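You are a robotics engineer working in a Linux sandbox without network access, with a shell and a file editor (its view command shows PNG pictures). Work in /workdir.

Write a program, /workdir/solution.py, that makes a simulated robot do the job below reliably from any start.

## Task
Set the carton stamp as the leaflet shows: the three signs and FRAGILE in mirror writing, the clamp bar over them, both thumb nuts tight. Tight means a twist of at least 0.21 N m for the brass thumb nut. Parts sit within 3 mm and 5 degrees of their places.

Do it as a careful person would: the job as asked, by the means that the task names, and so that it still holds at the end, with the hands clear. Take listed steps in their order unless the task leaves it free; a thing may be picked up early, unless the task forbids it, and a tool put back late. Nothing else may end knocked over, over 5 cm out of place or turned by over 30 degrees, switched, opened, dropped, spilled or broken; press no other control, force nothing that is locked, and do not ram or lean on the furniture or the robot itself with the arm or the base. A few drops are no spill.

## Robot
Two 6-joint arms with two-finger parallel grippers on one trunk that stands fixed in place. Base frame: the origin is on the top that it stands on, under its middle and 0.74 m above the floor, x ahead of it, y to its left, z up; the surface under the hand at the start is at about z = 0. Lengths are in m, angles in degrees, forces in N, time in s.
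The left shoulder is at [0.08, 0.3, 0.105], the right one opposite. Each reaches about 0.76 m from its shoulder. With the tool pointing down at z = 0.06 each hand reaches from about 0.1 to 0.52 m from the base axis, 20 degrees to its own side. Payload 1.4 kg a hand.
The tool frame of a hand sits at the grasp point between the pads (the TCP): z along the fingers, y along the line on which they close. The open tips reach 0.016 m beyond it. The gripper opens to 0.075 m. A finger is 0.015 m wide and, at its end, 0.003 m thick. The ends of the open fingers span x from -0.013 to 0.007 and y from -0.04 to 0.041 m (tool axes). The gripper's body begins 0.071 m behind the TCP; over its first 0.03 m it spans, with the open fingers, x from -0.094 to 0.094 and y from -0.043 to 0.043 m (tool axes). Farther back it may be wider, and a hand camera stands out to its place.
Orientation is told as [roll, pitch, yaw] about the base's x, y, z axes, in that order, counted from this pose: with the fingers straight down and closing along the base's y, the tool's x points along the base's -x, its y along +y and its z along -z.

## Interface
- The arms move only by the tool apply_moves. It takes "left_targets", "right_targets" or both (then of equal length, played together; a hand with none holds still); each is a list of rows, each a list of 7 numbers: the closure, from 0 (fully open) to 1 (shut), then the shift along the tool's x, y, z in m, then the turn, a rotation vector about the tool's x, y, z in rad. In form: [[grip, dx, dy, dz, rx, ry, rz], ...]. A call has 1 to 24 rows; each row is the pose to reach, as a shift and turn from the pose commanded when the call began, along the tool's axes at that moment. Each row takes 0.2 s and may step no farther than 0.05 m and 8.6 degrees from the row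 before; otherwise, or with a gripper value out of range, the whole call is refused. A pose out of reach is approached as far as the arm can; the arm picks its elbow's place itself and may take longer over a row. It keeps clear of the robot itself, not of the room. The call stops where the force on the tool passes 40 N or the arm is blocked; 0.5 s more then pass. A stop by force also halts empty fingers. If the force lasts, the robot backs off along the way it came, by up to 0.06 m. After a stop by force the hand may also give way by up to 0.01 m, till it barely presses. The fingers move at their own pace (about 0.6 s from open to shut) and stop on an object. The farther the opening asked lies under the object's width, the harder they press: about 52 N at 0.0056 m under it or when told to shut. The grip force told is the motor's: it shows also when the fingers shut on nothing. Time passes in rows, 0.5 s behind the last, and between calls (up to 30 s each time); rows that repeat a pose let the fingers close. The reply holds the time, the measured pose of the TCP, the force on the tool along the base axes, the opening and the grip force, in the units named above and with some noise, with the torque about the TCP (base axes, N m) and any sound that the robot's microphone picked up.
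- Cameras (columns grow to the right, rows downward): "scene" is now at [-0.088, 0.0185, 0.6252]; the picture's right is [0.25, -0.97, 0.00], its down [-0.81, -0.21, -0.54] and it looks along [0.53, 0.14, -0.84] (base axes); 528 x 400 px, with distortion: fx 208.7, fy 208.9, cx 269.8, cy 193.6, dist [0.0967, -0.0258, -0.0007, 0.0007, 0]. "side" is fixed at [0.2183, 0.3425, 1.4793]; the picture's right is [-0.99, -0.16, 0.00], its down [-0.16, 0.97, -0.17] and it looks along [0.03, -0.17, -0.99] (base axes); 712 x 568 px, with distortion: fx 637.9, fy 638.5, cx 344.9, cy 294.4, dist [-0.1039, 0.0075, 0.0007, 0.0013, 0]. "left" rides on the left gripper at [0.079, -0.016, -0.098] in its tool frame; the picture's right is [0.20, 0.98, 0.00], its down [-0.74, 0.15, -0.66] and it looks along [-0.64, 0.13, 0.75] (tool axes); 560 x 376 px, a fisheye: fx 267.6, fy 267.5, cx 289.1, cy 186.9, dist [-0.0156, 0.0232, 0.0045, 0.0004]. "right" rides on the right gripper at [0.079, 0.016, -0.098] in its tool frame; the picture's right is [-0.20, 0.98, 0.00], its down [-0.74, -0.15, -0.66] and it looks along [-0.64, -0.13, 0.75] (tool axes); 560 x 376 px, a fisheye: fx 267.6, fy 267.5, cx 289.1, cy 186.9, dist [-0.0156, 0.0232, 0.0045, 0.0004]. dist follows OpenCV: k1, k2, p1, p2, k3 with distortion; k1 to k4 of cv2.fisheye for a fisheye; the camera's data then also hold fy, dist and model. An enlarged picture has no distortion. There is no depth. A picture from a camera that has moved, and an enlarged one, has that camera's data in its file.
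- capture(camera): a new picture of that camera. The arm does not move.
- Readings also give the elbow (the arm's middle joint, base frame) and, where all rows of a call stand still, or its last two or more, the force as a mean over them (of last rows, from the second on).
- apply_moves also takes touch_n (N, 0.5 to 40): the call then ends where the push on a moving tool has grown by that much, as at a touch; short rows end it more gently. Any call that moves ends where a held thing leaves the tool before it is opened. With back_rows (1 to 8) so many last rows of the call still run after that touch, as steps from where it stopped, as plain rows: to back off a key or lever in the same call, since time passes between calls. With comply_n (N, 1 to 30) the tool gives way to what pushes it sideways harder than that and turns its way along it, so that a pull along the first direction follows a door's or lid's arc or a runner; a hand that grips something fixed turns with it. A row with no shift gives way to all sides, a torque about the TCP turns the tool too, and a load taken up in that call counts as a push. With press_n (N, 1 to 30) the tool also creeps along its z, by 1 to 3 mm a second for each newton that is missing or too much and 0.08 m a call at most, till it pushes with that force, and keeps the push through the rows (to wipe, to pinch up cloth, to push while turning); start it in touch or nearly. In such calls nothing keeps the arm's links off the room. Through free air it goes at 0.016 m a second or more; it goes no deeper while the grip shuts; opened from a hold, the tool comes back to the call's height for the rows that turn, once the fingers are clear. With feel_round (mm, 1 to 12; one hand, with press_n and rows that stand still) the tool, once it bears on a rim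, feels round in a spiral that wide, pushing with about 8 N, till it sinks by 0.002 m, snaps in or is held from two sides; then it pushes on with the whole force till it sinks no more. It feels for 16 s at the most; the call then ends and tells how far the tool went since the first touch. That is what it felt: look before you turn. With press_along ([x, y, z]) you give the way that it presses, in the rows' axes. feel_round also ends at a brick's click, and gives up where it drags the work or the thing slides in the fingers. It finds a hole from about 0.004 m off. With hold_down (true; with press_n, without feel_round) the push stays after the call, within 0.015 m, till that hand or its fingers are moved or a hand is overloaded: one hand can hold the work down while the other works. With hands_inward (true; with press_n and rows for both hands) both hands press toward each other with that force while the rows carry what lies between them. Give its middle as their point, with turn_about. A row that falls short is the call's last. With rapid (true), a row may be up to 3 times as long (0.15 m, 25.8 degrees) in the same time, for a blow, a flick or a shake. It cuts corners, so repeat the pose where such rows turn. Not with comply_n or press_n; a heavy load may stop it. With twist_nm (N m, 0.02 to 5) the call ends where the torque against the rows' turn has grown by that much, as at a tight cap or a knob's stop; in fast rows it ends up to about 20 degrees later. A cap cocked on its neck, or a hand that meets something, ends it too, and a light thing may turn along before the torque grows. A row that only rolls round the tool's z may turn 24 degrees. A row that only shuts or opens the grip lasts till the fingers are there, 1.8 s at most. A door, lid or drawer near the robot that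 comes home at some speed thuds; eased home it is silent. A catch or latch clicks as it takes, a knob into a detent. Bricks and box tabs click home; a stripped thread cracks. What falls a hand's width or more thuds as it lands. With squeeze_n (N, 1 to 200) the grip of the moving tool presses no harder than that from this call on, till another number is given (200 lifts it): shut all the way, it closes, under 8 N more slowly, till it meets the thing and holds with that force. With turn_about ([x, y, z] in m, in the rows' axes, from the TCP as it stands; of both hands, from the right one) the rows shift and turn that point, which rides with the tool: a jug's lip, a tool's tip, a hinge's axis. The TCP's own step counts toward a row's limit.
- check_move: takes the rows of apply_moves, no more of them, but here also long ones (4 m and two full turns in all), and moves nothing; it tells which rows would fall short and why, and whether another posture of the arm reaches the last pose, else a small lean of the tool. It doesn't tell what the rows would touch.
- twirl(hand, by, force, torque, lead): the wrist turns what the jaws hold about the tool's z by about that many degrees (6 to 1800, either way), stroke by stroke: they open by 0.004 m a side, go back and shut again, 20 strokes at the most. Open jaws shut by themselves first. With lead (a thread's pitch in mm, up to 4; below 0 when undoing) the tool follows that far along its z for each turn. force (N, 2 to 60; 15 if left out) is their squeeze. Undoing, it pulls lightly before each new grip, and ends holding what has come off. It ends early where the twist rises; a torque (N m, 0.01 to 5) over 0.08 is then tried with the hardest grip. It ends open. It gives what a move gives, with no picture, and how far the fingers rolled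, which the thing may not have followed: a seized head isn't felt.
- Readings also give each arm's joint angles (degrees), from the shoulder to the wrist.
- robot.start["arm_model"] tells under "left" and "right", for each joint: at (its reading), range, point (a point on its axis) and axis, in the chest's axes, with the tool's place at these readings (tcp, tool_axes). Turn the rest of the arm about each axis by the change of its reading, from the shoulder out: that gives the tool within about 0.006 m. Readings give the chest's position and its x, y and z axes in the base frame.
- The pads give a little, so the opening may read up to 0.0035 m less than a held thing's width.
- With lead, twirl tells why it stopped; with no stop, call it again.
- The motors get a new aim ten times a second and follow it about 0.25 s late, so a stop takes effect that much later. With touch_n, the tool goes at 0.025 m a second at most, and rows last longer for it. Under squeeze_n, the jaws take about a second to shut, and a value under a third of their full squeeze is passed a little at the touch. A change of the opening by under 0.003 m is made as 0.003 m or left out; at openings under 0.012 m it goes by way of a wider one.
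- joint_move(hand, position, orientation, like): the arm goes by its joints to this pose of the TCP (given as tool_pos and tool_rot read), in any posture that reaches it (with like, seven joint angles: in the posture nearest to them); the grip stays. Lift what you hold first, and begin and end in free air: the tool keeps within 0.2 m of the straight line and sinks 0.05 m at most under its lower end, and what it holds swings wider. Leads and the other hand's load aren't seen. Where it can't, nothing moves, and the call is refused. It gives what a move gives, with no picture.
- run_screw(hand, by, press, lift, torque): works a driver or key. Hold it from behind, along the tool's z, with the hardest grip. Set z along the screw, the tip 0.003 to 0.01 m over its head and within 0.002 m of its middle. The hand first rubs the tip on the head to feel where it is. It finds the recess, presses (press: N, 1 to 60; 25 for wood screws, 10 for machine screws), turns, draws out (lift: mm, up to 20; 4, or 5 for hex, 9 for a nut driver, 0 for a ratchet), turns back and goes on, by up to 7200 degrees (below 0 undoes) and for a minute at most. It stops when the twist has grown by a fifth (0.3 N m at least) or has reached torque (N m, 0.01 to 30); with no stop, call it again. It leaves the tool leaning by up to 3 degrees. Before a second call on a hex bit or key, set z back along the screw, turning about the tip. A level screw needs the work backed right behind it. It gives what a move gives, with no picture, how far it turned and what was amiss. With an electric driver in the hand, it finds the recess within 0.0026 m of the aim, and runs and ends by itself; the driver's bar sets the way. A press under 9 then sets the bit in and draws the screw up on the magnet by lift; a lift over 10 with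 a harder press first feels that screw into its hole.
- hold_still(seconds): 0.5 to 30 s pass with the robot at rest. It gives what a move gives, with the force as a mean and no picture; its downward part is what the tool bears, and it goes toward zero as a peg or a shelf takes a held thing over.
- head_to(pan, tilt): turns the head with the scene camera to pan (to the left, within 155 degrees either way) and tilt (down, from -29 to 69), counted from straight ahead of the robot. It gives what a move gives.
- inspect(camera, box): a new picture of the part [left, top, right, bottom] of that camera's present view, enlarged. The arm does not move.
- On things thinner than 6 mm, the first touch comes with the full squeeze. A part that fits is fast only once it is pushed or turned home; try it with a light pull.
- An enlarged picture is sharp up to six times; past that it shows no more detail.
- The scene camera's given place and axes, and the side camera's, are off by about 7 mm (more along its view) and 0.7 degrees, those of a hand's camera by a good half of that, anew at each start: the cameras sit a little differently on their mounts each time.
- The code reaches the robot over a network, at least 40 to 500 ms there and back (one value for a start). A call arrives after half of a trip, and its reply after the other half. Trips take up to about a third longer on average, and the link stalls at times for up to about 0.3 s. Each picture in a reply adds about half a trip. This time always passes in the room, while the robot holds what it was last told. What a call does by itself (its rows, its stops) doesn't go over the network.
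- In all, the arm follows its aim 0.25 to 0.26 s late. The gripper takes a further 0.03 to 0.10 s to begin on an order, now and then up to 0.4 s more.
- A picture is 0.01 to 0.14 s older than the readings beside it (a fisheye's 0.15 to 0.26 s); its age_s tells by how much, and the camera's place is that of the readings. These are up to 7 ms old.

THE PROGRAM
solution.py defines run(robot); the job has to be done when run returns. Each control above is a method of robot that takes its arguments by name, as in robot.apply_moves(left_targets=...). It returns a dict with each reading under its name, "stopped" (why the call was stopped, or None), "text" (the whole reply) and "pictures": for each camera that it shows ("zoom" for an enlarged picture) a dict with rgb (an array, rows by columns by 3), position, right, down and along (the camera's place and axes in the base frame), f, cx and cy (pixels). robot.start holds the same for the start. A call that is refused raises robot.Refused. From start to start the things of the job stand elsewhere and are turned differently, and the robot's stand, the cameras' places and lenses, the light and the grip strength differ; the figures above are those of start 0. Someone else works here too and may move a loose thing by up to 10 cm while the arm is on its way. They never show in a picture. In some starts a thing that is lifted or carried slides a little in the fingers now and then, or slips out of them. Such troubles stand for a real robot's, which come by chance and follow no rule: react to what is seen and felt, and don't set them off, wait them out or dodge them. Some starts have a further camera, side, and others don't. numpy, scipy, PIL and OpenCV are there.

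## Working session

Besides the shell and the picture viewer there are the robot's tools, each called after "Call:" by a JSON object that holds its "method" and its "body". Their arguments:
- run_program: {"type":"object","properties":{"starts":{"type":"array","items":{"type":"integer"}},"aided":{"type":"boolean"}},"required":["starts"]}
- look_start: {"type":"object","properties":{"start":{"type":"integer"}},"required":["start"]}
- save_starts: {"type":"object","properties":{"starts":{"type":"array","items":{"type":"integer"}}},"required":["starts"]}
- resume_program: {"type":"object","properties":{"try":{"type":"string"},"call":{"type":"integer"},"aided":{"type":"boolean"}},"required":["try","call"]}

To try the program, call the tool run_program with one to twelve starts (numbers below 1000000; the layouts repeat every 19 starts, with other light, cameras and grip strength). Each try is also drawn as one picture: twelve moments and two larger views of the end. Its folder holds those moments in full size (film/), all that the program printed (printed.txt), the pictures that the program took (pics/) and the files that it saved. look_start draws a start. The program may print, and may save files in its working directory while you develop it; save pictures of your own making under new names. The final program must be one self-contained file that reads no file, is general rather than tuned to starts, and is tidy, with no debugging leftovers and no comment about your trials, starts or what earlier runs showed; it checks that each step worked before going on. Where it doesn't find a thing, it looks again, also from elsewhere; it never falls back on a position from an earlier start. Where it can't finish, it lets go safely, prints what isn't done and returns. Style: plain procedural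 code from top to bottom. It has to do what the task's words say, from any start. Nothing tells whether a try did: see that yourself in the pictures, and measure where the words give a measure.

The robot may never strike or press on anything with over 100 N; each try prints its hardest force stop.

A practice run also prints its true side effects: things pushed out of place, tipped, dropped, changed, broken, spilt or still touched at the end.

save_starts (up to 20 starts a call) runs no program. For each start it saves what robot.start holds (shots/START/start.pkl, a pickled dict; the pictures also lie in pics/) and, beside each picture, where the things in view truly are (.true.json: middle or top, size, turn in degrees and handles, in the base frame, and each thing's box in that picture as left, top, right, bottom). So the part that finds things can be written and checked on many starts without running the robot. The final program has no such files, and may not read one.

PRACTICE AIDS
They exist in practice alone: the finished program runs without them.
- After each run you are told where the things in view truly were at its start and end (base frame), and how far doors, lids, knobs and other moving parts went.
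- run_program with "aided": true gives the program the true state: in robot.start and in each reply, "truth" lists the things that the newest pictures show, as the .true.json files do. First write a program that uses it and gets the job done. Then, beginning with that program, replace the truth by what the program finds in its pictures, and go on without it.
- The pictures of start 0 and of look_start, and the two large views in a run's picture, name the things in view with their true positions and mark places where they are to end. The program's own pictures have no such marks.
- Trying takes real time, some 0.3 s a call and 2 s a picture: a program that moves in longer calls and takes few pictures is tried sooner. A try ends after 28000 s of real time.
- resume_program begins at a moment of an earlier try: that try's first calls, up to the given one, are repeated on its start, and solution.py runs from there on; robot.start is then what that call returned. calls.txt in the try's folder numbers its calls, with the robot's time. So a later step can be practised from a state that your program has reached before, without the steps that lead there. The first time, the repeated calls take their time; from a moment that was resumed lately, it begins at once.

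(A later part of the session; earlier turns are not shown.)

View /workdir/v/side0.png

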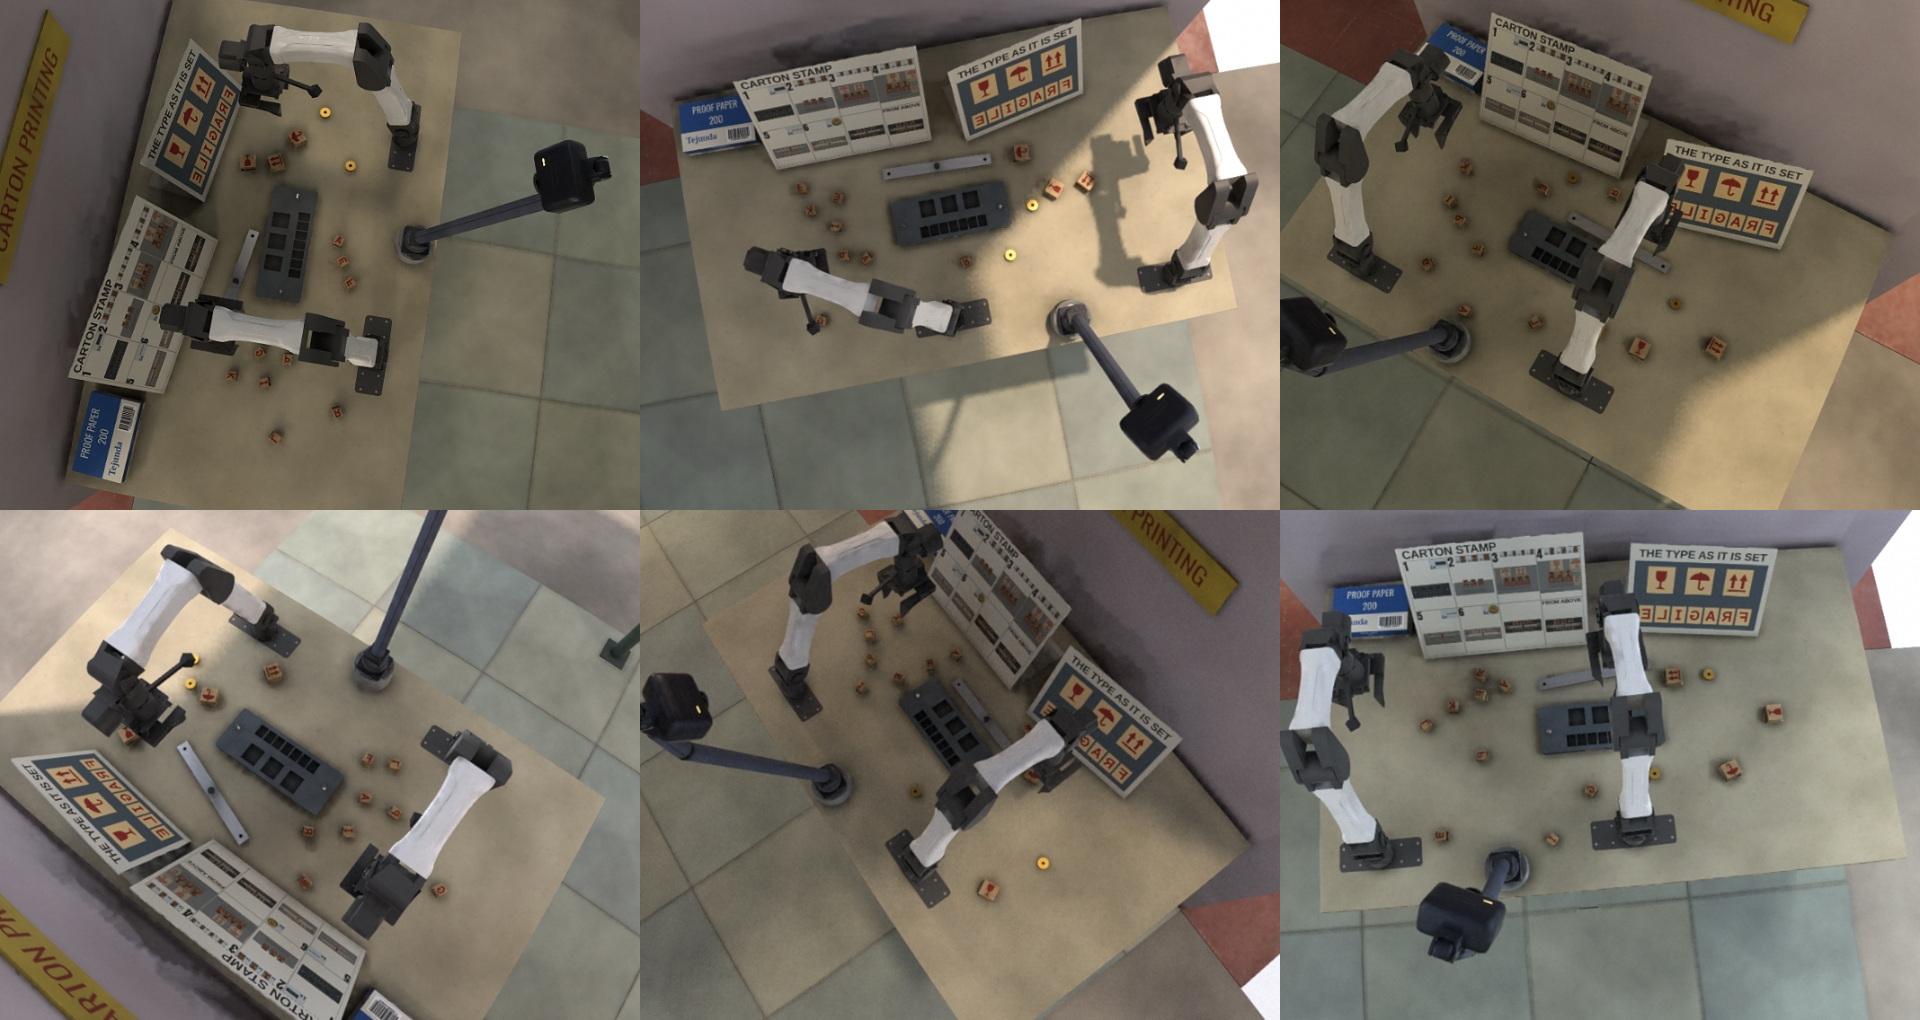

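View /workdir/v/side6.png

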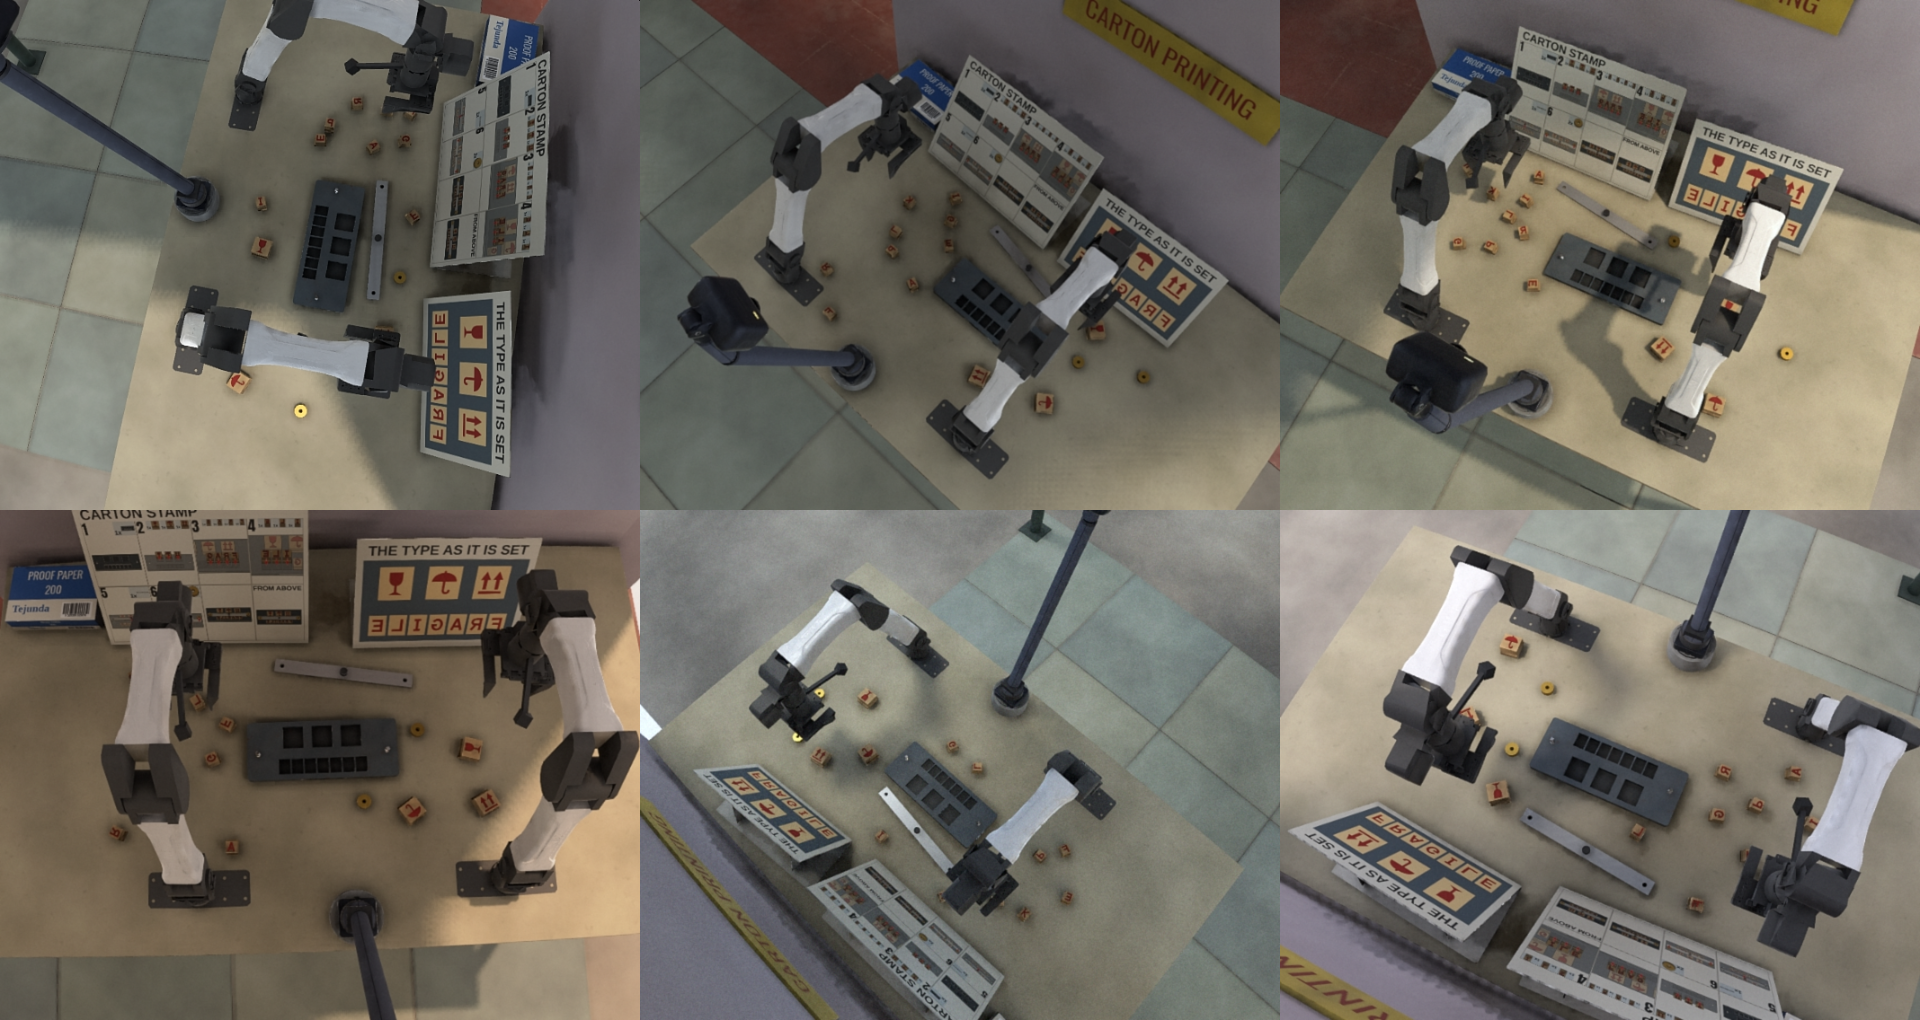

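View /workdir/v/side12.png

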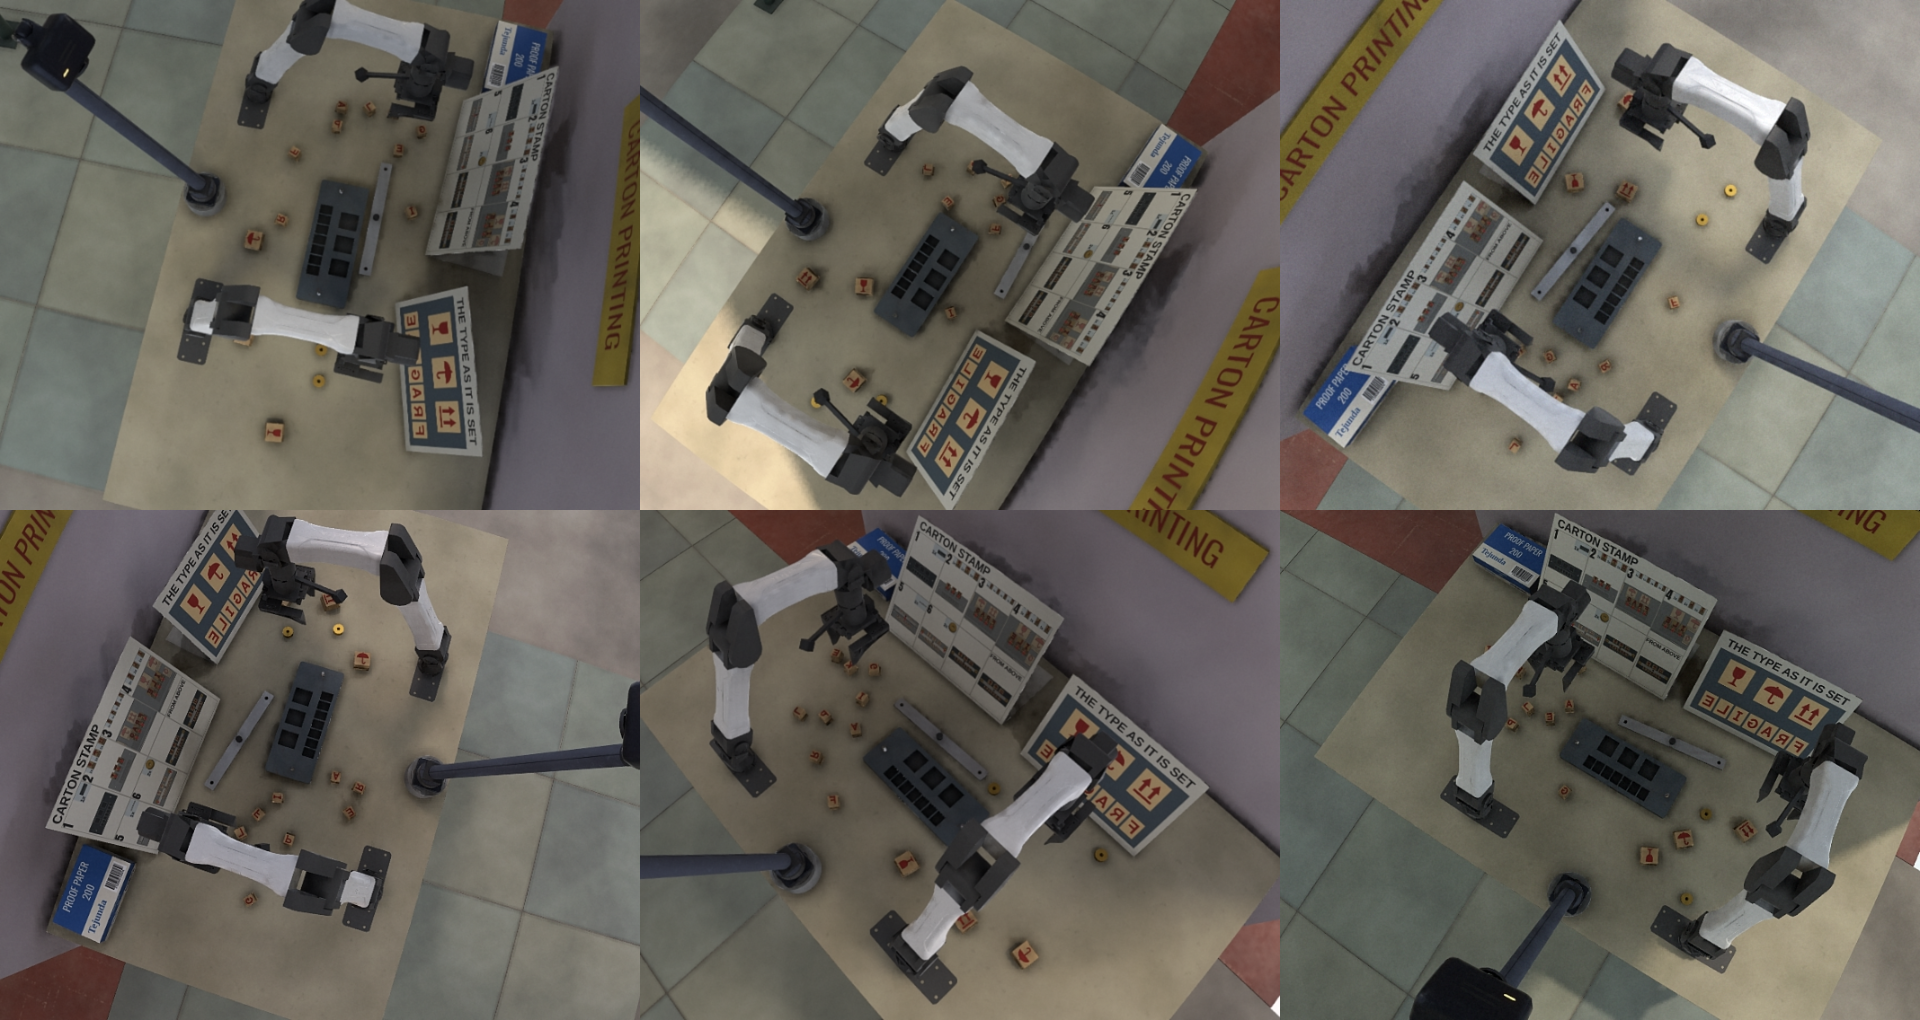

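```bash
cd /workdir && cat > dev_truth.py <<'E'
import json,glob,pickle
def truth(i):
    d={}
    for f in glob.glob(f'shots/{i}/pics/*.true.json'):
        for t in json.load(open(f))['things']:
            d[(t['name'],tuple(t['centre']))]=t
    return list(d.values())
if __name__=='__main__':
  for i in range(19):
    s=pickle.load(open(f'shots/{i}/start.pkl','rb'))
    print(i,list(s['pictures']),s['left_tool_pos'],s['right_tool_pos'],s['head pan, tilt'], s['arm_model']['left']['point'][0], s['arm_model']['right']['point'][0], s['chest position'], s['pictures']['scene']['position'])
    print('   ','; '.join(f"{t['name'].replace(' type block','').replace('letter ','').replace('brass thumb ','').replace('carton stamp ','')} {t['centre'][0]:.2f},{t['centre'][1]:.2f},{t['yaw']:.0f}" for t in sorted(truth(i),key=lambda t:t['name'])))
E
python3 dev_truth.py
cat > solution.py <<'E'
import cv2, numpy as np
def run(robot):
    for cam,box in [('side',[70,210,250,330]),('side',[70,320,250,450]),('side',[285,200,365,345])]:
        pass
    r=robot.inspect(camera='side',box=[80,30,340,190])
    r=robot.inspect(camera='side',box=[100,40,220,130])
    r=robot.inspect(camera='side',box=[200,40,330,130])
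    r=robot.inspect(camera='side',box=[110,110,230,200])
    r=robot.inspect(camera='side',box=[210,90,330,180])
    r=robot.inspect(camera='side',box=[270,190,430,290])
    r=robot.inspect(camera='side',box=[260,150,420,220])
    print({k:(v if k!='rgb' else v.shape) for k,v in r['pictures']['zoom'].items()})
    print(r['text'])
E
```

```text
0 ['scene', 'right', 'left', 'side'] [0.3968, 0.2945, 0.117] [0.3943, -0.2951, 0.1234] [14.4, 57.1] [0.06, 0.3, -0.0409] [0.06, -0.3, -0.0409] [0.0, -0.0001, 0.1052] [-0.088   0.0185  0.6252]
    arrows 0.39,-0.16,-64; nut 0.29,-0.33,134; nut 0.20,-0.19,-70; leaflet 0.64,0.26,-99; clamp bar 0.44,0.17,-99; glass 0.47,-0.15,13; a 0.20,0.02,166; e 0.18,0.08,-52; f 0.15,0.13,-49; g 0.35,0.34,139; i 0.32,0.41,-68; k 0.41,0.41,-90; l 0.27,0.54,63; p 0.28,0.34,0; r 0.13,0.46,25; umbrella 0.35,-0.24,-53
1 ['scene', 'right', 'left', 'side'] [0.1896, 0.6289, 0.1102] [0.3969, -0.2958, 0.1192] [29.6, 52.3] [0.06, 0.3, -0.0409] [0.06, -0.3, -0.0409] [0.0001, -0.0, 0.1049] [-0.0906  0.0394  0.6316]
    arrows 0.34,-0.11,42; nut 0.31,0.04,-167; nut 0.19,0.12,91; clamp bar 0.46,0.26,-93; glass 0.34,-0.03,138; a 0.26,0.49,-152; e 0.43,0.53,-117; f 0.47,0.62,81; g 0.12,0.64,-117; i 0.35,0.55,-20; k 0.41,0.61,-90; l 0.11,0.53,135; p 0.28,0.54,0; r 0.20,0.24,105; type setting chart 0.62,0.02,-78; umbrella 0.45,0.04,-6
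2 ['scene', 'right', 'left', 'side'] [0.3966, 0.2952, 0.1127] [0.3967, -0.2957, 0.1191] [-14.7, 63.3] [0.06, 0.3, -0.0409] [0.06, -0.3, -0.0409] [0.0, 0.0001, 0.1048] [-0.0958 -0.0169  0.6175]
    arrows 0.29,-0.56,176; nut 0.34,-0.43,50; nut 0.52,-0.05,180; clamp bar 0.42,-0.23,-91; glass 0.20,-0.41,-88; iron type chase 0.33,-0.15,-90; a 0.08,0.01,-176; e 0.45,0.00,3; f 0.23,0.06,-172; g 0.14,0.15,59; i 0.31,0.20,80; k 0.41,0.21,-90; l 0.14,-0.16,-122; p 0.28,0.14,0; r 0.53,-0.17,-178; umbrella 0.20,-0.29,10
3 ['scene', 'right', 'left', 'side'] [0.3983, 0.2955, 0.1117] [0.3968, -0.2948, 0.1197] [-0.8, 57.3] [0.06, 0.3, -0.0409] [0.06, -0.3, -0.0409] [0.0001, 0.0001, 0.105] [-0.0859 -0.0011  0.6249]
    arrows 0.15,-0.20,55; nut 0.30,-0.35,-82; nut 0.24,-0.39,48; clamp bar 0.48,-0.13,70; glass 0.49,-0.39,-20; a 0.29,0.17,22; e 0.52,0.17,-12; f 0.20,0.12,94; g 0.36,0.42,70; i 0.37,0.18,-144; k 0.41,0.31,-90; l 0.18,0.18,-155; p 0.28,0.24,0; r 0.43,0.11,26; type setting chart 0.67,-0.27,-95; umbrella 0.30,-0.29,-64
4 ['scene', 'right', 'left', 'side'] [0.3975, 0.2954, 0.1165] [0.3965, -0.296, 0.1186] [-4.5, 47.6] [0.06, 0.3, -0.0409] [0.06, -0.3, -0.0409] [0.0, 0.0001, 0.1051] [-0.0755 -0.0066  0.6384]
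    arrows 0.25,-0.25,21; nut 0.17,-0.14,21; nut 0.32,-0.47,-108; clamp bar 0.43,-0.08,90; glass 0.17,-0.45,-64; a 0.48,0.12,-164; e 0.31,0.15,33; f 0.50,-0.17,-14; g 0.34,0.38,-171; i 0.21,0.19,101; k 0.41,0.31,-90; l 0.32,0.31,60; p 0.28,0.24,0; r 0.40,0.14,-29; type setting chart 0.64,-0.28,-80; umbrella 0.44,-0.28,113
5 ['scene', 'right', 'left', 'side'] [0.3964, 0.2952, 0.1126] [0.3973, -0.2961, 0.1189] [-23.6, 60.7] [0.06, 0.3, -0.0409] [0.06, -0.3, -0.0409] [-0.0001, -0.0, 0.1049] [-0.096  -0.028   0.6207]
    arrows 0.43,-0.44,1; nut 0.20,-0.36,-134; nut 0.44,-0.53,-80; clamp bar 0.46,-0.25,96; glass 0.32,-0.68,179; iron type chase 0.33,-0.25,-90; a 0.45,-0.02,132; e 0.09,0.15,178; f 0.43,0.04,-15; g 0.17,-0.21,-43; i 0.06,-0.11,137; k 0.41,0.11,-90; l 0.37,0.18,28; p 0.28,0.04,0; r 0.49,0.04,59; umbrella 0.19,-0.55,111
6 ['scene', 'right', 'left', 'side'] [0.3958, 0.2949, 0.1125] [0.3971, -0.2954, 0.1189] [-8.8, 58.7] [0.06, 0.3, -0.0409] [0.06, -0.3, -0.0409] [-0.0, -0.0001, 0.105] [-0.0885 -0.0111  0.6231]
    arrows 0.48,-0.23,8; nut 0.50,-0.10,-27; nut 0.33,-0.43,53; clamp bar 0.43,-0.01,95; glass 0.17,-0.09,-7; a 0.39,0.21,-48; e 0.26,0.20,-81; f 0.51,0.05,-133; g 0.46,0.24,108; i 0.15,0.02,-160; k 0.41,0.31,-90; l 0.46,0.31,65; p 0.28,0.24,0; r 0.33,0.31,105; type setting chart 0.66,-0.29,-82; umbrella 0.18,-0.39,69
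7 ['scene', 'right', 'left', 'side'] [0.396, 0.2952, 0.1131] [0.398, -0.2953, 0.1194] [-9.9, 61.2] [0.06, 0.3, -0.0409] [0.06, -0.3, -0.0409] [0.0, 0.0001, 0.1049] [-0.0919 -0.0119  0.6199]
    arrows 0.18,-0.23,17; nut 0.44,-0.52,99; nut 0.37,-0.38,-179; clamp bar 0.47,-0.14,78; glass 0.46,-0.36,-136; iron type chase 0.33,-0.15,-90; a 0.24,0.04,-23; e 0.38,0.05,138; f 0.06,0.14,-2; g 0.44,0.09,19; i 0.50,0.13,61; k 0.41,0.21,-90; l 0.32,0.18,-172; p 0.28,0.14,0; r 0.13,0.23,81; umbrella 0.23,-0.38,-145
8 ['scene', 'right', 'left', 'side'] [0.3974, 0.2949, 0.1128] [0.3974, -0.2953, 0.1195] [-4.3, 56.3] [0.06, 0.3, -0.0409] [0.06, -0.3, -0.0409] [0.0001, -0.0001, 0.1049] [-0.085  -0.0056  0.6262]
    arrows 0.22,-0.22,68; nut 0.47,-0.14,-150; nut 0.32,-0.48,45; clamp bar 0.47,0.03,79; glass 0.36,-0.32,-96; a 0.50,0.23,-74; e 0.23,0.11,26; f 0.44,0.40,-31; g 0.25,0.32,33; i 0.42,0.23,-14; k 0.41,0.31,-90; l 0.37,0.24,-4; p 0.28,0.24,0; r 0.34,0.19,-54; type setting chart 0.65,-0.26,-88; umbrella 0.15,-0.37,-84
9 ['scene', 'right', 'left', 'side'] [0.397, 0.2956, 0.1125] [0.397, -0.2956, 0.1193] [8.8, 56.2] [0.06, 0.3, -0.0409] [0.06, -0.3, -0.0409] [-0.0001, 0.0, 0.1048] [-0.0855  0.0116  0.6263]
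    arrows 0.21,-0.27,-63; nut 0.36,-0.14,17; nut 0.22,-0.03,-114; clamp bar 0.49,0.00,81; glass 0.32,-0.25,-15; a 0.14,0.23,-92; e 0.21,0.38,-38; f 0.39,0.24,152; g 0.31,0.27,-158; i 0.49,0.43,-159; k 0.41,0.41,-90; l 0.43,0.30,-61; p 0.28,0.34,0; r 0.17,0.46,153; type setting chart 0.62,-0.19,-90; umbrella 0.20,-0.12,125
10 ['scene', 'right', 'left', 'side'] [0.3966, 0.2955, 0.1132] [0.3974, -0.2958, 0.1197] [7.1, 56.7] [0.06, 0.3, -0.0409] [0.06, -0.3, -0.0409] [0.0001, 0.0, 0.1049] [-0.0858  0.0093  0.6256]
    arrows 0.47,-0.25,102; nut 0.48,-0.34,44; nut 0.35,-0.40,46; leaflet 0.65,0.27,-88; clamp bar 0.44,0.08,-96; glass 0.27,-0.29,-87; a 0.51,0.24,65; e 0.31,0.46,109; f 0.22,0.38,156; g 0.21,-0.02,-111; i 0.51,0.02,-87; k 0.41,0.41,-90; l 0.21,0.07,41; p 0.28,0.34,0; r 0.43,0.34,44; umbrella 0.38,-0.16,-6
11 ['scene', 'right', 'left', 'side'] [0.399, 0.2951, 0.1079] [0.3988, -0.2952, 0.1194] [-1.6, 56.4] [0.06, 0.3, -0.0409] [0.06, -0.3, -0.0409] [-0.0001, -0.0, 0.105] [-0.0848 -0.002   0.6261]
    arrows 0.35,-0.36,-39; nut 0.37,-0.25,26; nut 0.21,-0.24,25; clamp bar 0.49,-0.02,84; glass 0.46,-0.23,-52; a 0.18,0.29,-169; e 0.38,0.27,21; f 0.50,0.20,-171; g 0.33,0.18,-167; i 0.27,0.36,-8; k 0.41,0.31,-90; l 0.42,0.05,83; p 0.28,0.24,0; r 0.24,0.16,179; type setting chart 0.67,-0.28,-95; umbrella 0.15,-0.36,96
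12 ['scene', 'right', 'left', 'side'] [0.397, 0.2955, 0.1166] [0.3941, -0.2954, 0.1233] [-11.6, 56.0] [0.06, 0.3, -0.0409] [0.06, -0.3, -0.0409] [0.0, 0.0001, 0.1049] [-0.086  -0.0152  0.6266]
    arrows 0.17,-0.31,-92; nut 0.35,-0.30,45; nut 0.36,-0.38,-66; clamp bar 0.42,0.03,-90; glass 0.29,-0.51,-82; a 0.28,0.30,-92; e 0.44,0.21,6; f 0.19,0.15,-111; g 0.48,0.28,23; i 0.50,0.06,-151; k 0.41,0.31,-90; l 0.34,0.31,-133; p 0.28,0.24,0; r 0.19,-0.02,-100; type setting chart 0.62,-0.30,-75; umbrella 0.14,-0.09,90
13 ['scene', 'right', 'left', 'side'] [0.3977, 0.2945, 0.1125] [0.396, -0.2954, 0.1198] [6.5, 63.4] [0.06, 0.3, -0.0409] [0.06, -0.3, -0.0409] [0.0, 0.0001, 0.1049] [-0.094   0.0075  0.6174]
    arrows 0.09,-0.12,-8; nut 0.41,-0.27,-168; nut 0.28,-0.36,149; clamp bar 0.50,0.24,-86; glass 0.22,-0.06,30; a 0.37,0.36,153; e 0.27,0.23,77; f 0.41,0.24,-67; g 0.38,0.31,-34; i 0.43,0.00,52; k 0.41,0.41,-90; l 0.18,0.28,-64; p 0.28,0.34,0; r 0.36,0.48,163; type setting chart 0.59,-0.16,-87; umbrella 0.32,-0.26,-99
14 ['scene', 'right', 'left', 'side'] [0.3982, 0.2953, 0.1163] [0.3974, -0.2954, 0.1194] [8.6, 49.5] [0.06, 0.3, -0.0409] [0.06, -0.3, -0.0409] [0.0001, -0.0002, 0.105] [-0.0782  0.0123  0.6356]
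    arrows 0.41,-0.16,-174; nut 0.20,-0.30,-171; nut 0.22,-0.20,-69; leaflet 0.60,0.26,-88; clamp bar 0.44,0.03,-96; glass 0.53,-0.11,43; a 0.26,0.29,-78; e 0.41,0.30,-22; f 0.17,0.00,48; g 0.34,0.27,-118; i 0.31,0.40,-161; k 0.41,0.41,-90; l 0.30,0.49,-3; p 0.28,0.34,0; r 0.23,0.22,-25; umbrella 0.53,-0.35,-97
15 ['scene', 'right', 'left', 'side'] [0.3958, 0.2951, 0.1129] [0.3977, -0.2958, 0.1193] [3.2, 56.0] [0.06, 0.3, -0.0409] [0.06, -0.3, -0.0409] [-0.0, -0.0001, 0.1051] [-0.0845  0.0042  0.6266]
    arrows 0.36,-0.39,126; nut 0.32,-0.32,-26; nut 0.44,-0.27,142; clamp bar 0.47,0.04,-104; glass 0.48,-0.35,164; a 0.21,0.06,7; e 0.15,0.14,-129; f 0.36,0.21,-25; g 0.32,0.41,138; i 0.33,0.16,101; k 0.41,0.31,-90; l 0.39,0.26,-134; p 0.28,0.24,0; r 0.15,0.07,81; type setting chart 0.64,-0.31,-100; umbrella 0.24,-0.25,-168
16 ['scene', 'right', 'left', 'side'] [0.3974, 0.2958, 0.1124] [0.3986, -0.2953, 0.1186] [-6.8, 64.5] [0.06, 0.3, -0.0409] [0.06, -0.3, -0.0409] [-0.0001, 0.0001, 0.1052] [-0.0956 -0.0076  0.6162]
    arrows 0.19,-0.32,-8; nut 0.44,-0.16,-129; nut 0.49,-0.43,-148; clamp bar 0.44,0.02,-88; glass 0.18,-0.15,78; a 0.31,0.17,149; e 0.41,0.36,-64; f 0.15,0.06,-35; g 0.45,0.26,50; i 0.37,0.22,107; k 0.41,0.31,-90; l 0.23,0.30,-168; p 0.28,0.24,0; r 0.19,0.18,-155; type setting chart 0.62,-0.31,-90; umbrella 0.22,-0.46,82
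17 ['scene', 'right', 'left', 'side'] [0.3965, 0.2948, 0.1128] [0.3971, -0.2953, 0.1191] [6.1, 60.8] [0.06, 0.3, -0.0409] [0.06, -0.3, -0.0409] [-0.0001, 0.0001, 0.1049] [-0.0908  0.0074  0.6205]
    arrows 0.34,-0.28,157; nut 0.13,-0.24,-75; nut 0.33,-0.18,-47; leaflet 0.64,0.26,-91; clamp bar 0.45,-0.02,-83; glass 0.17,-0.11,116; a 0.39,0.25,-54; e 0.34,0.27,-53; g 0.20,0.14,-97; i 0.41,0.51,-62; k 0.41,0.41,-90; l 0.33,0.33,164; p 0.28,0.34,0; r 0.50,0.28,-112; type setting chart 0.63,-0.17,-87; umbrella 0.25,-0.16,-49
18 ['scene', 'right', 'left', 'side'] [0.3971, 0.2947, 0.1122] [0.3973, -0.2956, 0.1186] [-16.5, 53.3] [0.06, 0.3, -0.0409] [0.06, -0.3, -0.0409] [-0.0001, -0.0001, 0.1049] [-0.0845 -0.0223  0.6303]
    arrows 0.19,-0.46,13; nut 0.44,-0.36,77; nut 0.18,-0.22,126; clamp bar 0.43,-0.15,-94; glass 0.52,-0.24,-114; iron type chase 0.33,-0.15,-90; a 0.18,0.14,-72; e 0.45,0.12,47; f 0.39,0.10,54; g 0.33,0.05,-141; i 0.18,0.01,60; k 0.41,0.21,-90; l 0.21,0.19,-21; p 0.28,0.14,0; r 0.35,0.20,-158; umbrella 0.11,-0.43,35
```

Call:
{"method": "run_program", "body": {"starts": [1], "aided": true}}

```text
start 1: the program ran to its end; ended at 1 s after 7 calls; force stops 0; side effects: none; picture: runs/003_start1/film.png
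truly, at the start (base frame, m): letter f type block middle [0.471, 0.623, 0.014], turned 81.0 degrees; letter r type block middle [0.197, 0.236, 0.014], turned 105.0 degrees; letter a type block middle [0.256, 0.49, 0.014], turned -152.0 degrees; letter g type block middle [0.12, 0.635, 0.014], turned -117.0 degrees; letter i type block middle [0.353, 0.551, 0.014], turned -20.0 degrees; letter l type block middle [0.11, 0.525, 0.014], turned 135.0 degrees; letter e type block middle [0.428, 0.533, 0.014], turned -117.0 degrees; arrows type block middle [0.343, -0.114, 0.014], turned 42.0 degrees; umbrella type block middle [0.449, 0.039, 0.014], turned -6.0 degrees; glass type block middle [0.341, -0.027, 0.014], turned 138.0 degrees; clamp bar middle [0.459, 0.262, 0.009], turned -93.0 degrees; brass thumb nut middle [0.309, 0.037, 0.006], turned -167.0 degrees; brass thumb nut middle [0.192, 0.119, 0.006], turned 91.0 degrees; letter p type block middle [0.275, 0.544, 0.014], turned 0.0 degrees; letter k type block middle [0.407, 0.61, 0.014], turned -90.0 degrees; type setting chart middle [0.623, 0.024, 0.107], turned -78.0 degrees
truly, at the end (base frame, m): letter f type block middle [0.471, 0.623, 0.014], turned 81.0 degrees; letter r type block middle [0.197, 0.236, 0.014], turned 105.0 degrees; letter a type block middle [0.256, 0.49, 0.014], turned -152.0 degrees; letter g type block middle [0.12, 0.635, 0.014], turned -117.0 degrees; letter i type block middle [0.353, 0.551, 0.014], turned -20.0 degrees; letter l type block middle [0.11, 0.525, 0.014], turned 135.0 degrees; letter e type block middle [0.428, 0.533, 0.014], turned -117.0 degrees; arrows type block middle [0.343, -0.114, 0.014], turned 42.0 degrees; umbrella type block middle [0.449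, 0.039, 0.014], turned -6.0 degrees; glass type block middle [0.341, -0.027, 0.014], turned 138.0 degrees; clamp bar middle [0.459, 0.262, 0.009], turned -93.0 degrees; brass thumb nut middle [0.309, 0.037, 0.006], turned -167.0 degrees; brass thumb nut middle [0.192, 0.119, 0.006], turned 91.0 degrees; letter p type block middle [0.275, 0.544, 0.014], turned 0.0 degrees; letter k type block middle [0.407, 0.61, 0.014], turned -90.0 degrees; type setting chart middle [0.623, 0.024, 0.107], turned -78.0 degrees
{'position': array([0.1304, 0.2891, 1.524 ]), 'right': array([-0.1926, -0.9813,  0.    ]), 'down': array([-0.9801,  0.1923, -0.0497]), 'along': array([ 0.0487, -0.0096, -0.9988]), 'f': 2880.9, 'cx': 378.2, 'cy': 771.2, 'age_s': 0.019, 'rgb': (571, 712, 3)}
4.42 times; it has an f, cx and cy of its own
```

```bash
cd /workdir && ls runs/003_start1 runs/003_start1/pics; cat runs/003_start1/calls.txt; python3 -c "
import cv2,numpy as np,glob
fs=sorted(glob.glob('runs/003_start1/pics/*zoom*.png'))
print(fs,[cv2.imread(f).shape for f in fs])
ims=[cv2.resize(cv2.imread(f),(712,540)) for f in fs]
cv2.imwrite('v/a.png',np.vstack([np.hstack(ims[1:3]),np.hstack(ims[3:5])]))
cv2.imwrite('v/b.png',np.hstack([cv2.imread(f) for f in fs[5:6]]))
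"
```

```text
runs/003_start1:
calls.txt
film
film.png
pics
printed.txt
solution.py

runs/003_start1/pics:
000_left.json
000_left.png
000_right.json
000_right.png
000_scene.json
000_scene.png
000_side.json
000_side.png
001_zoom.json
001_zoom.png
002_zoom.json
002_zoom.png
003_zoom.json
003_zoom.png
004_zoom.json
004_zoom.png
005_zoom.json
005_zoom.png
006_zoom.json
006_zoom.png
007_zoom.json
007_zoom.png
1 0.1 s inspect
2 0.2 s inspect
3 0.3 s inspect
4 0.4 s inspect
5 0.6 s inspect
6 0.7 s inspect
7 0.8 s inspect
['runs/003_start1/pics/001_zoom.png', 'runs/003_start1/pics/002_zoom.png', 'runs/003_start1/pics/003_zoom.png', 'runs/003_start1/pics/004_zoom.png', 'runs/003_start1/pics/005_zoom.png', 'runs/003_start1/pics/006_zoom.png', 'runs/003_start1/pics/007_zoom.png'] [(571, 712, 3), (571, 712, 3), (571, 712, 3), (571, 712, 3), (571, 712, 3), (571, 712, 3), (571, 712, 3)]
```

View /workdir/v/a.png

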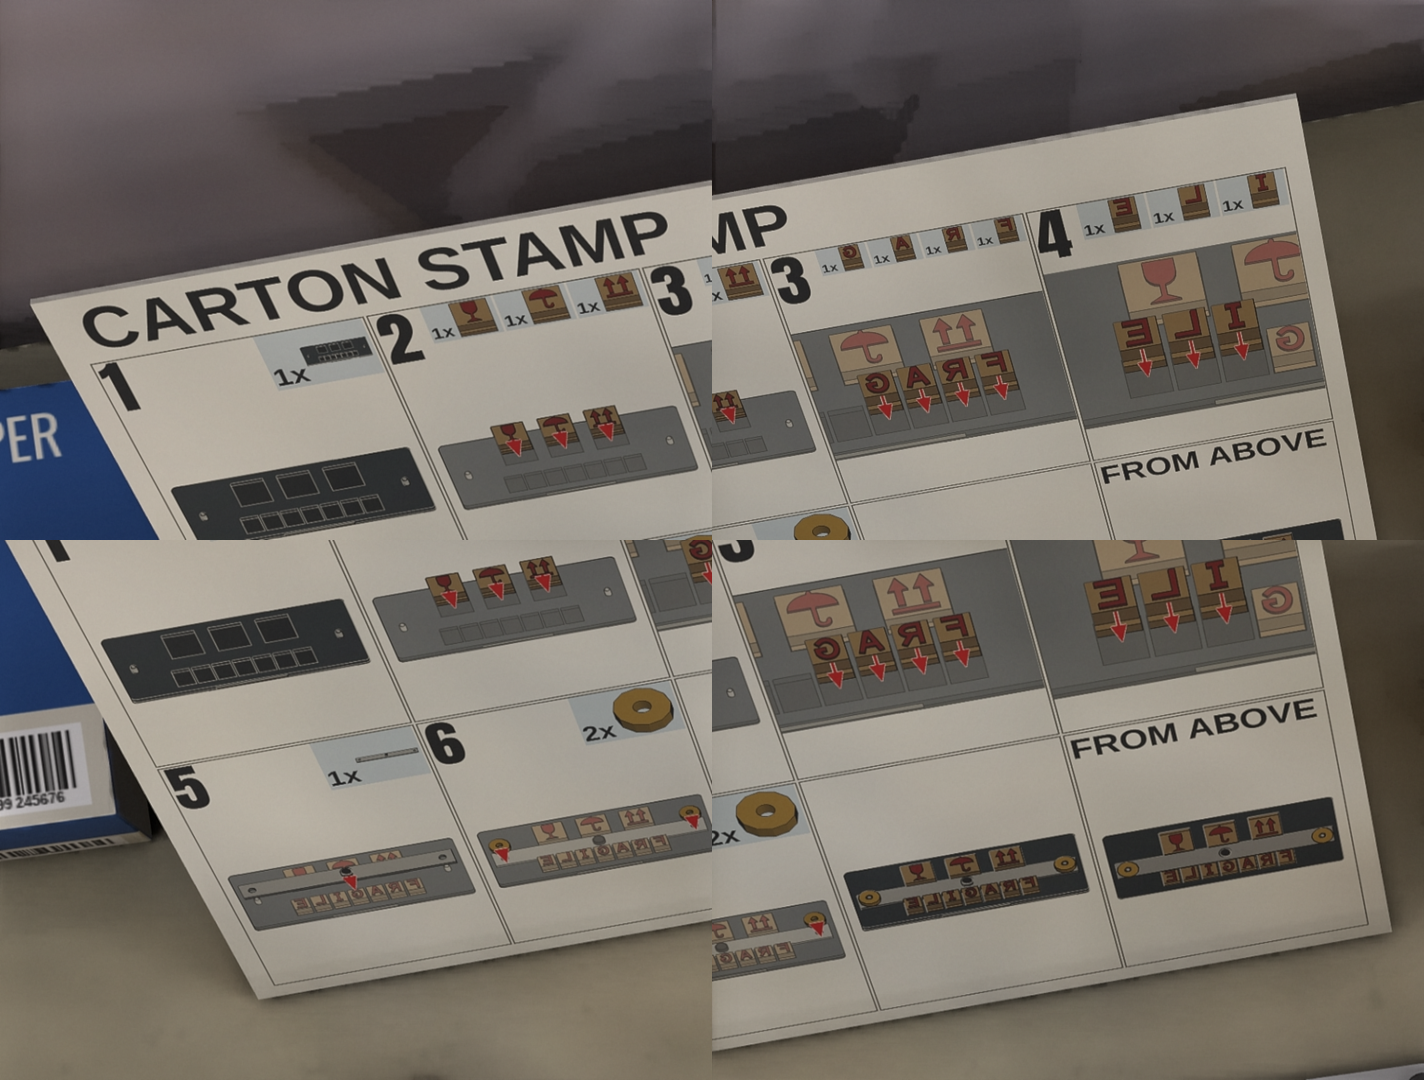

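View /workdir/runs/003_start1/film.png

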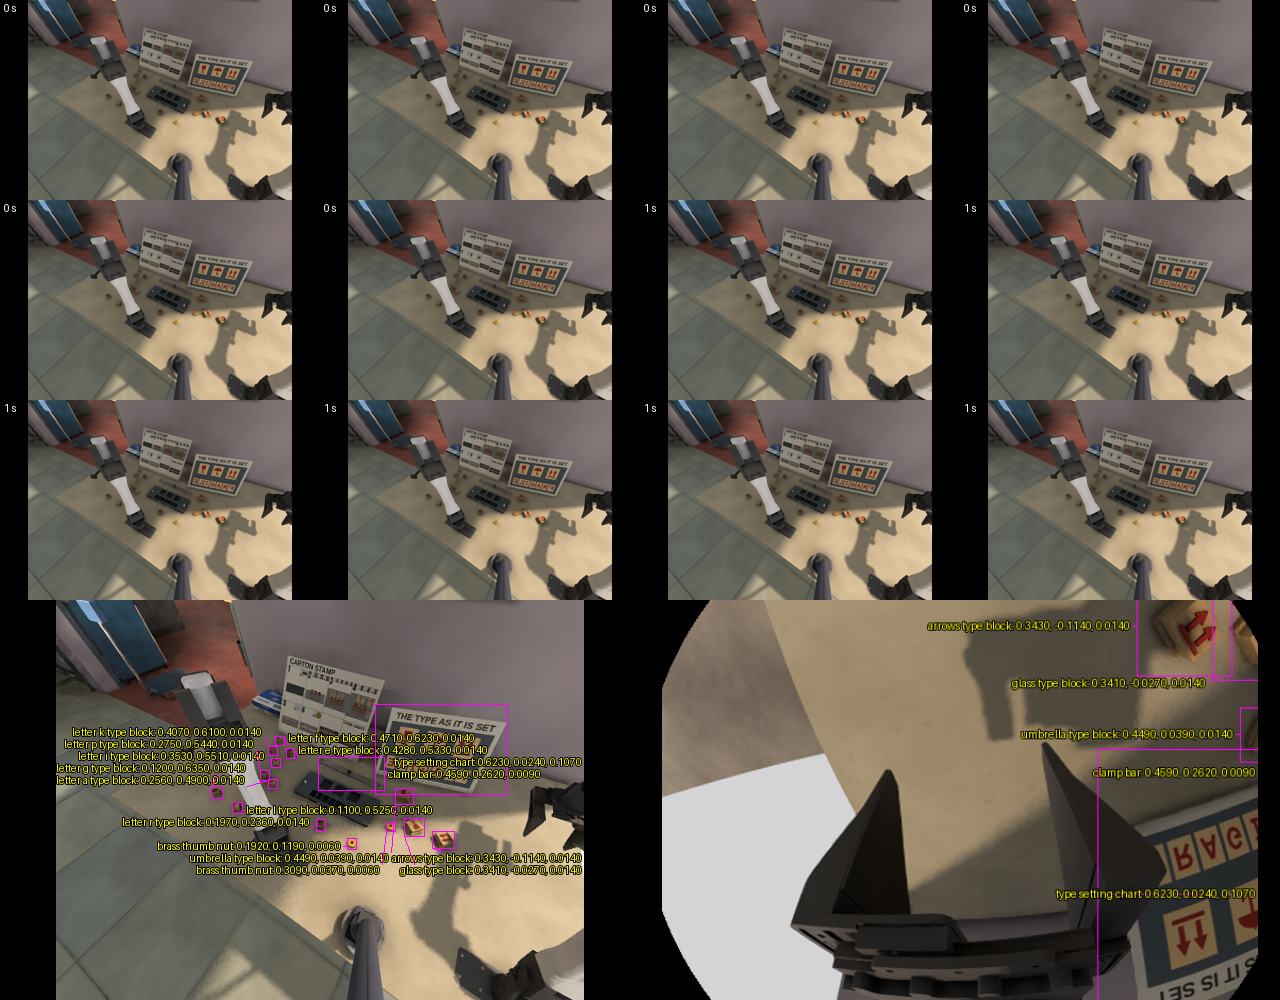

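```bash
cd /workdir && python3 -c "
import cv2,numpy as np,glob
fs=sorted(glob.glob('runs/003_start1/pics/*zoom*.png'))
cv2.imwrite('v/b.png',np.hstack([cv2.imread(f) for f in fs[5:7]]))
"; grep -h -o '"name": "iron type chase[^}]*}' shots/*/pics/*.true.json | head -3;  grep -h -o '"name": "type setting chart[^}]*}' shots/*/pics/*.true.json | head -2; grep -h -o '"name": "[^"]*"' shots/*/pics/*.true.json | sort | uniq -c
```

```text
"name": "iron type chase", "centre": [0.327, -0.15, 0.015], "size": [0.3, 0.118, 0.031], "yaw": -90.0, "tilt": 0, "foot_top_z": [0.0, 0.031], "box": [-12, -17, 47, 80]}
"name": "iron type chase", "centre": [0.327, -0.15, 0.015], "size": [0.3, 0.118, 0.031], "yaw": -90.0, "tilt": 0, "foot_top_z": [0.0, 0.031], "box": [247, -101, 598, 130]}
"name": "iron type chase", "centre": [0.327, -0.15, 0.015], "size": [0.3, 0.118, 0.031], "yaw": -90.0, "tilt": 0, "foot_top_z": [0.0, 0.031], "box": [220, 178, 333, 237]}
"name": "type setting chart", "centre": [0.623, 0.024, 0.107], "size": [0.34, 0.163, 0.213], "yaw": -78.0, "tilt": 0, "foot_top_z": [0.0, 0.213], "box": [-22, 228, 96, 391]}
"name": "type setting chart", "centre": [0.623, 0.024, 0.107], "size": [0.34, 0.163, 0.213], "yaw": -78.0, "tilt": 0, "foot_top_z": [0.0, 0.213], "box": [409, 140, 601, 411]}
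     76 "name": "arrows type block"
    152 "name": "brass thumb nut"
     16 "name": "carton stamp leaflet"
     76 "name": "clamp bar"
     76 "name": "glass type block"
     16 "name": "iron type chase"
     76 "name": "letter a type block"
     76 "name": "letter e type block"
     72 "name": "letter f type block"
     76 "name": "letter g type block"
     76 "name": "letter i type block"
     76 "name": "letter k type block"
     76 "name": "letter l type block"
     76 "name": "letter p type block"
     76 "name": "letter r type block"
     48 "name": "type setting chart"
     76 "name": "umbrella type block"
```

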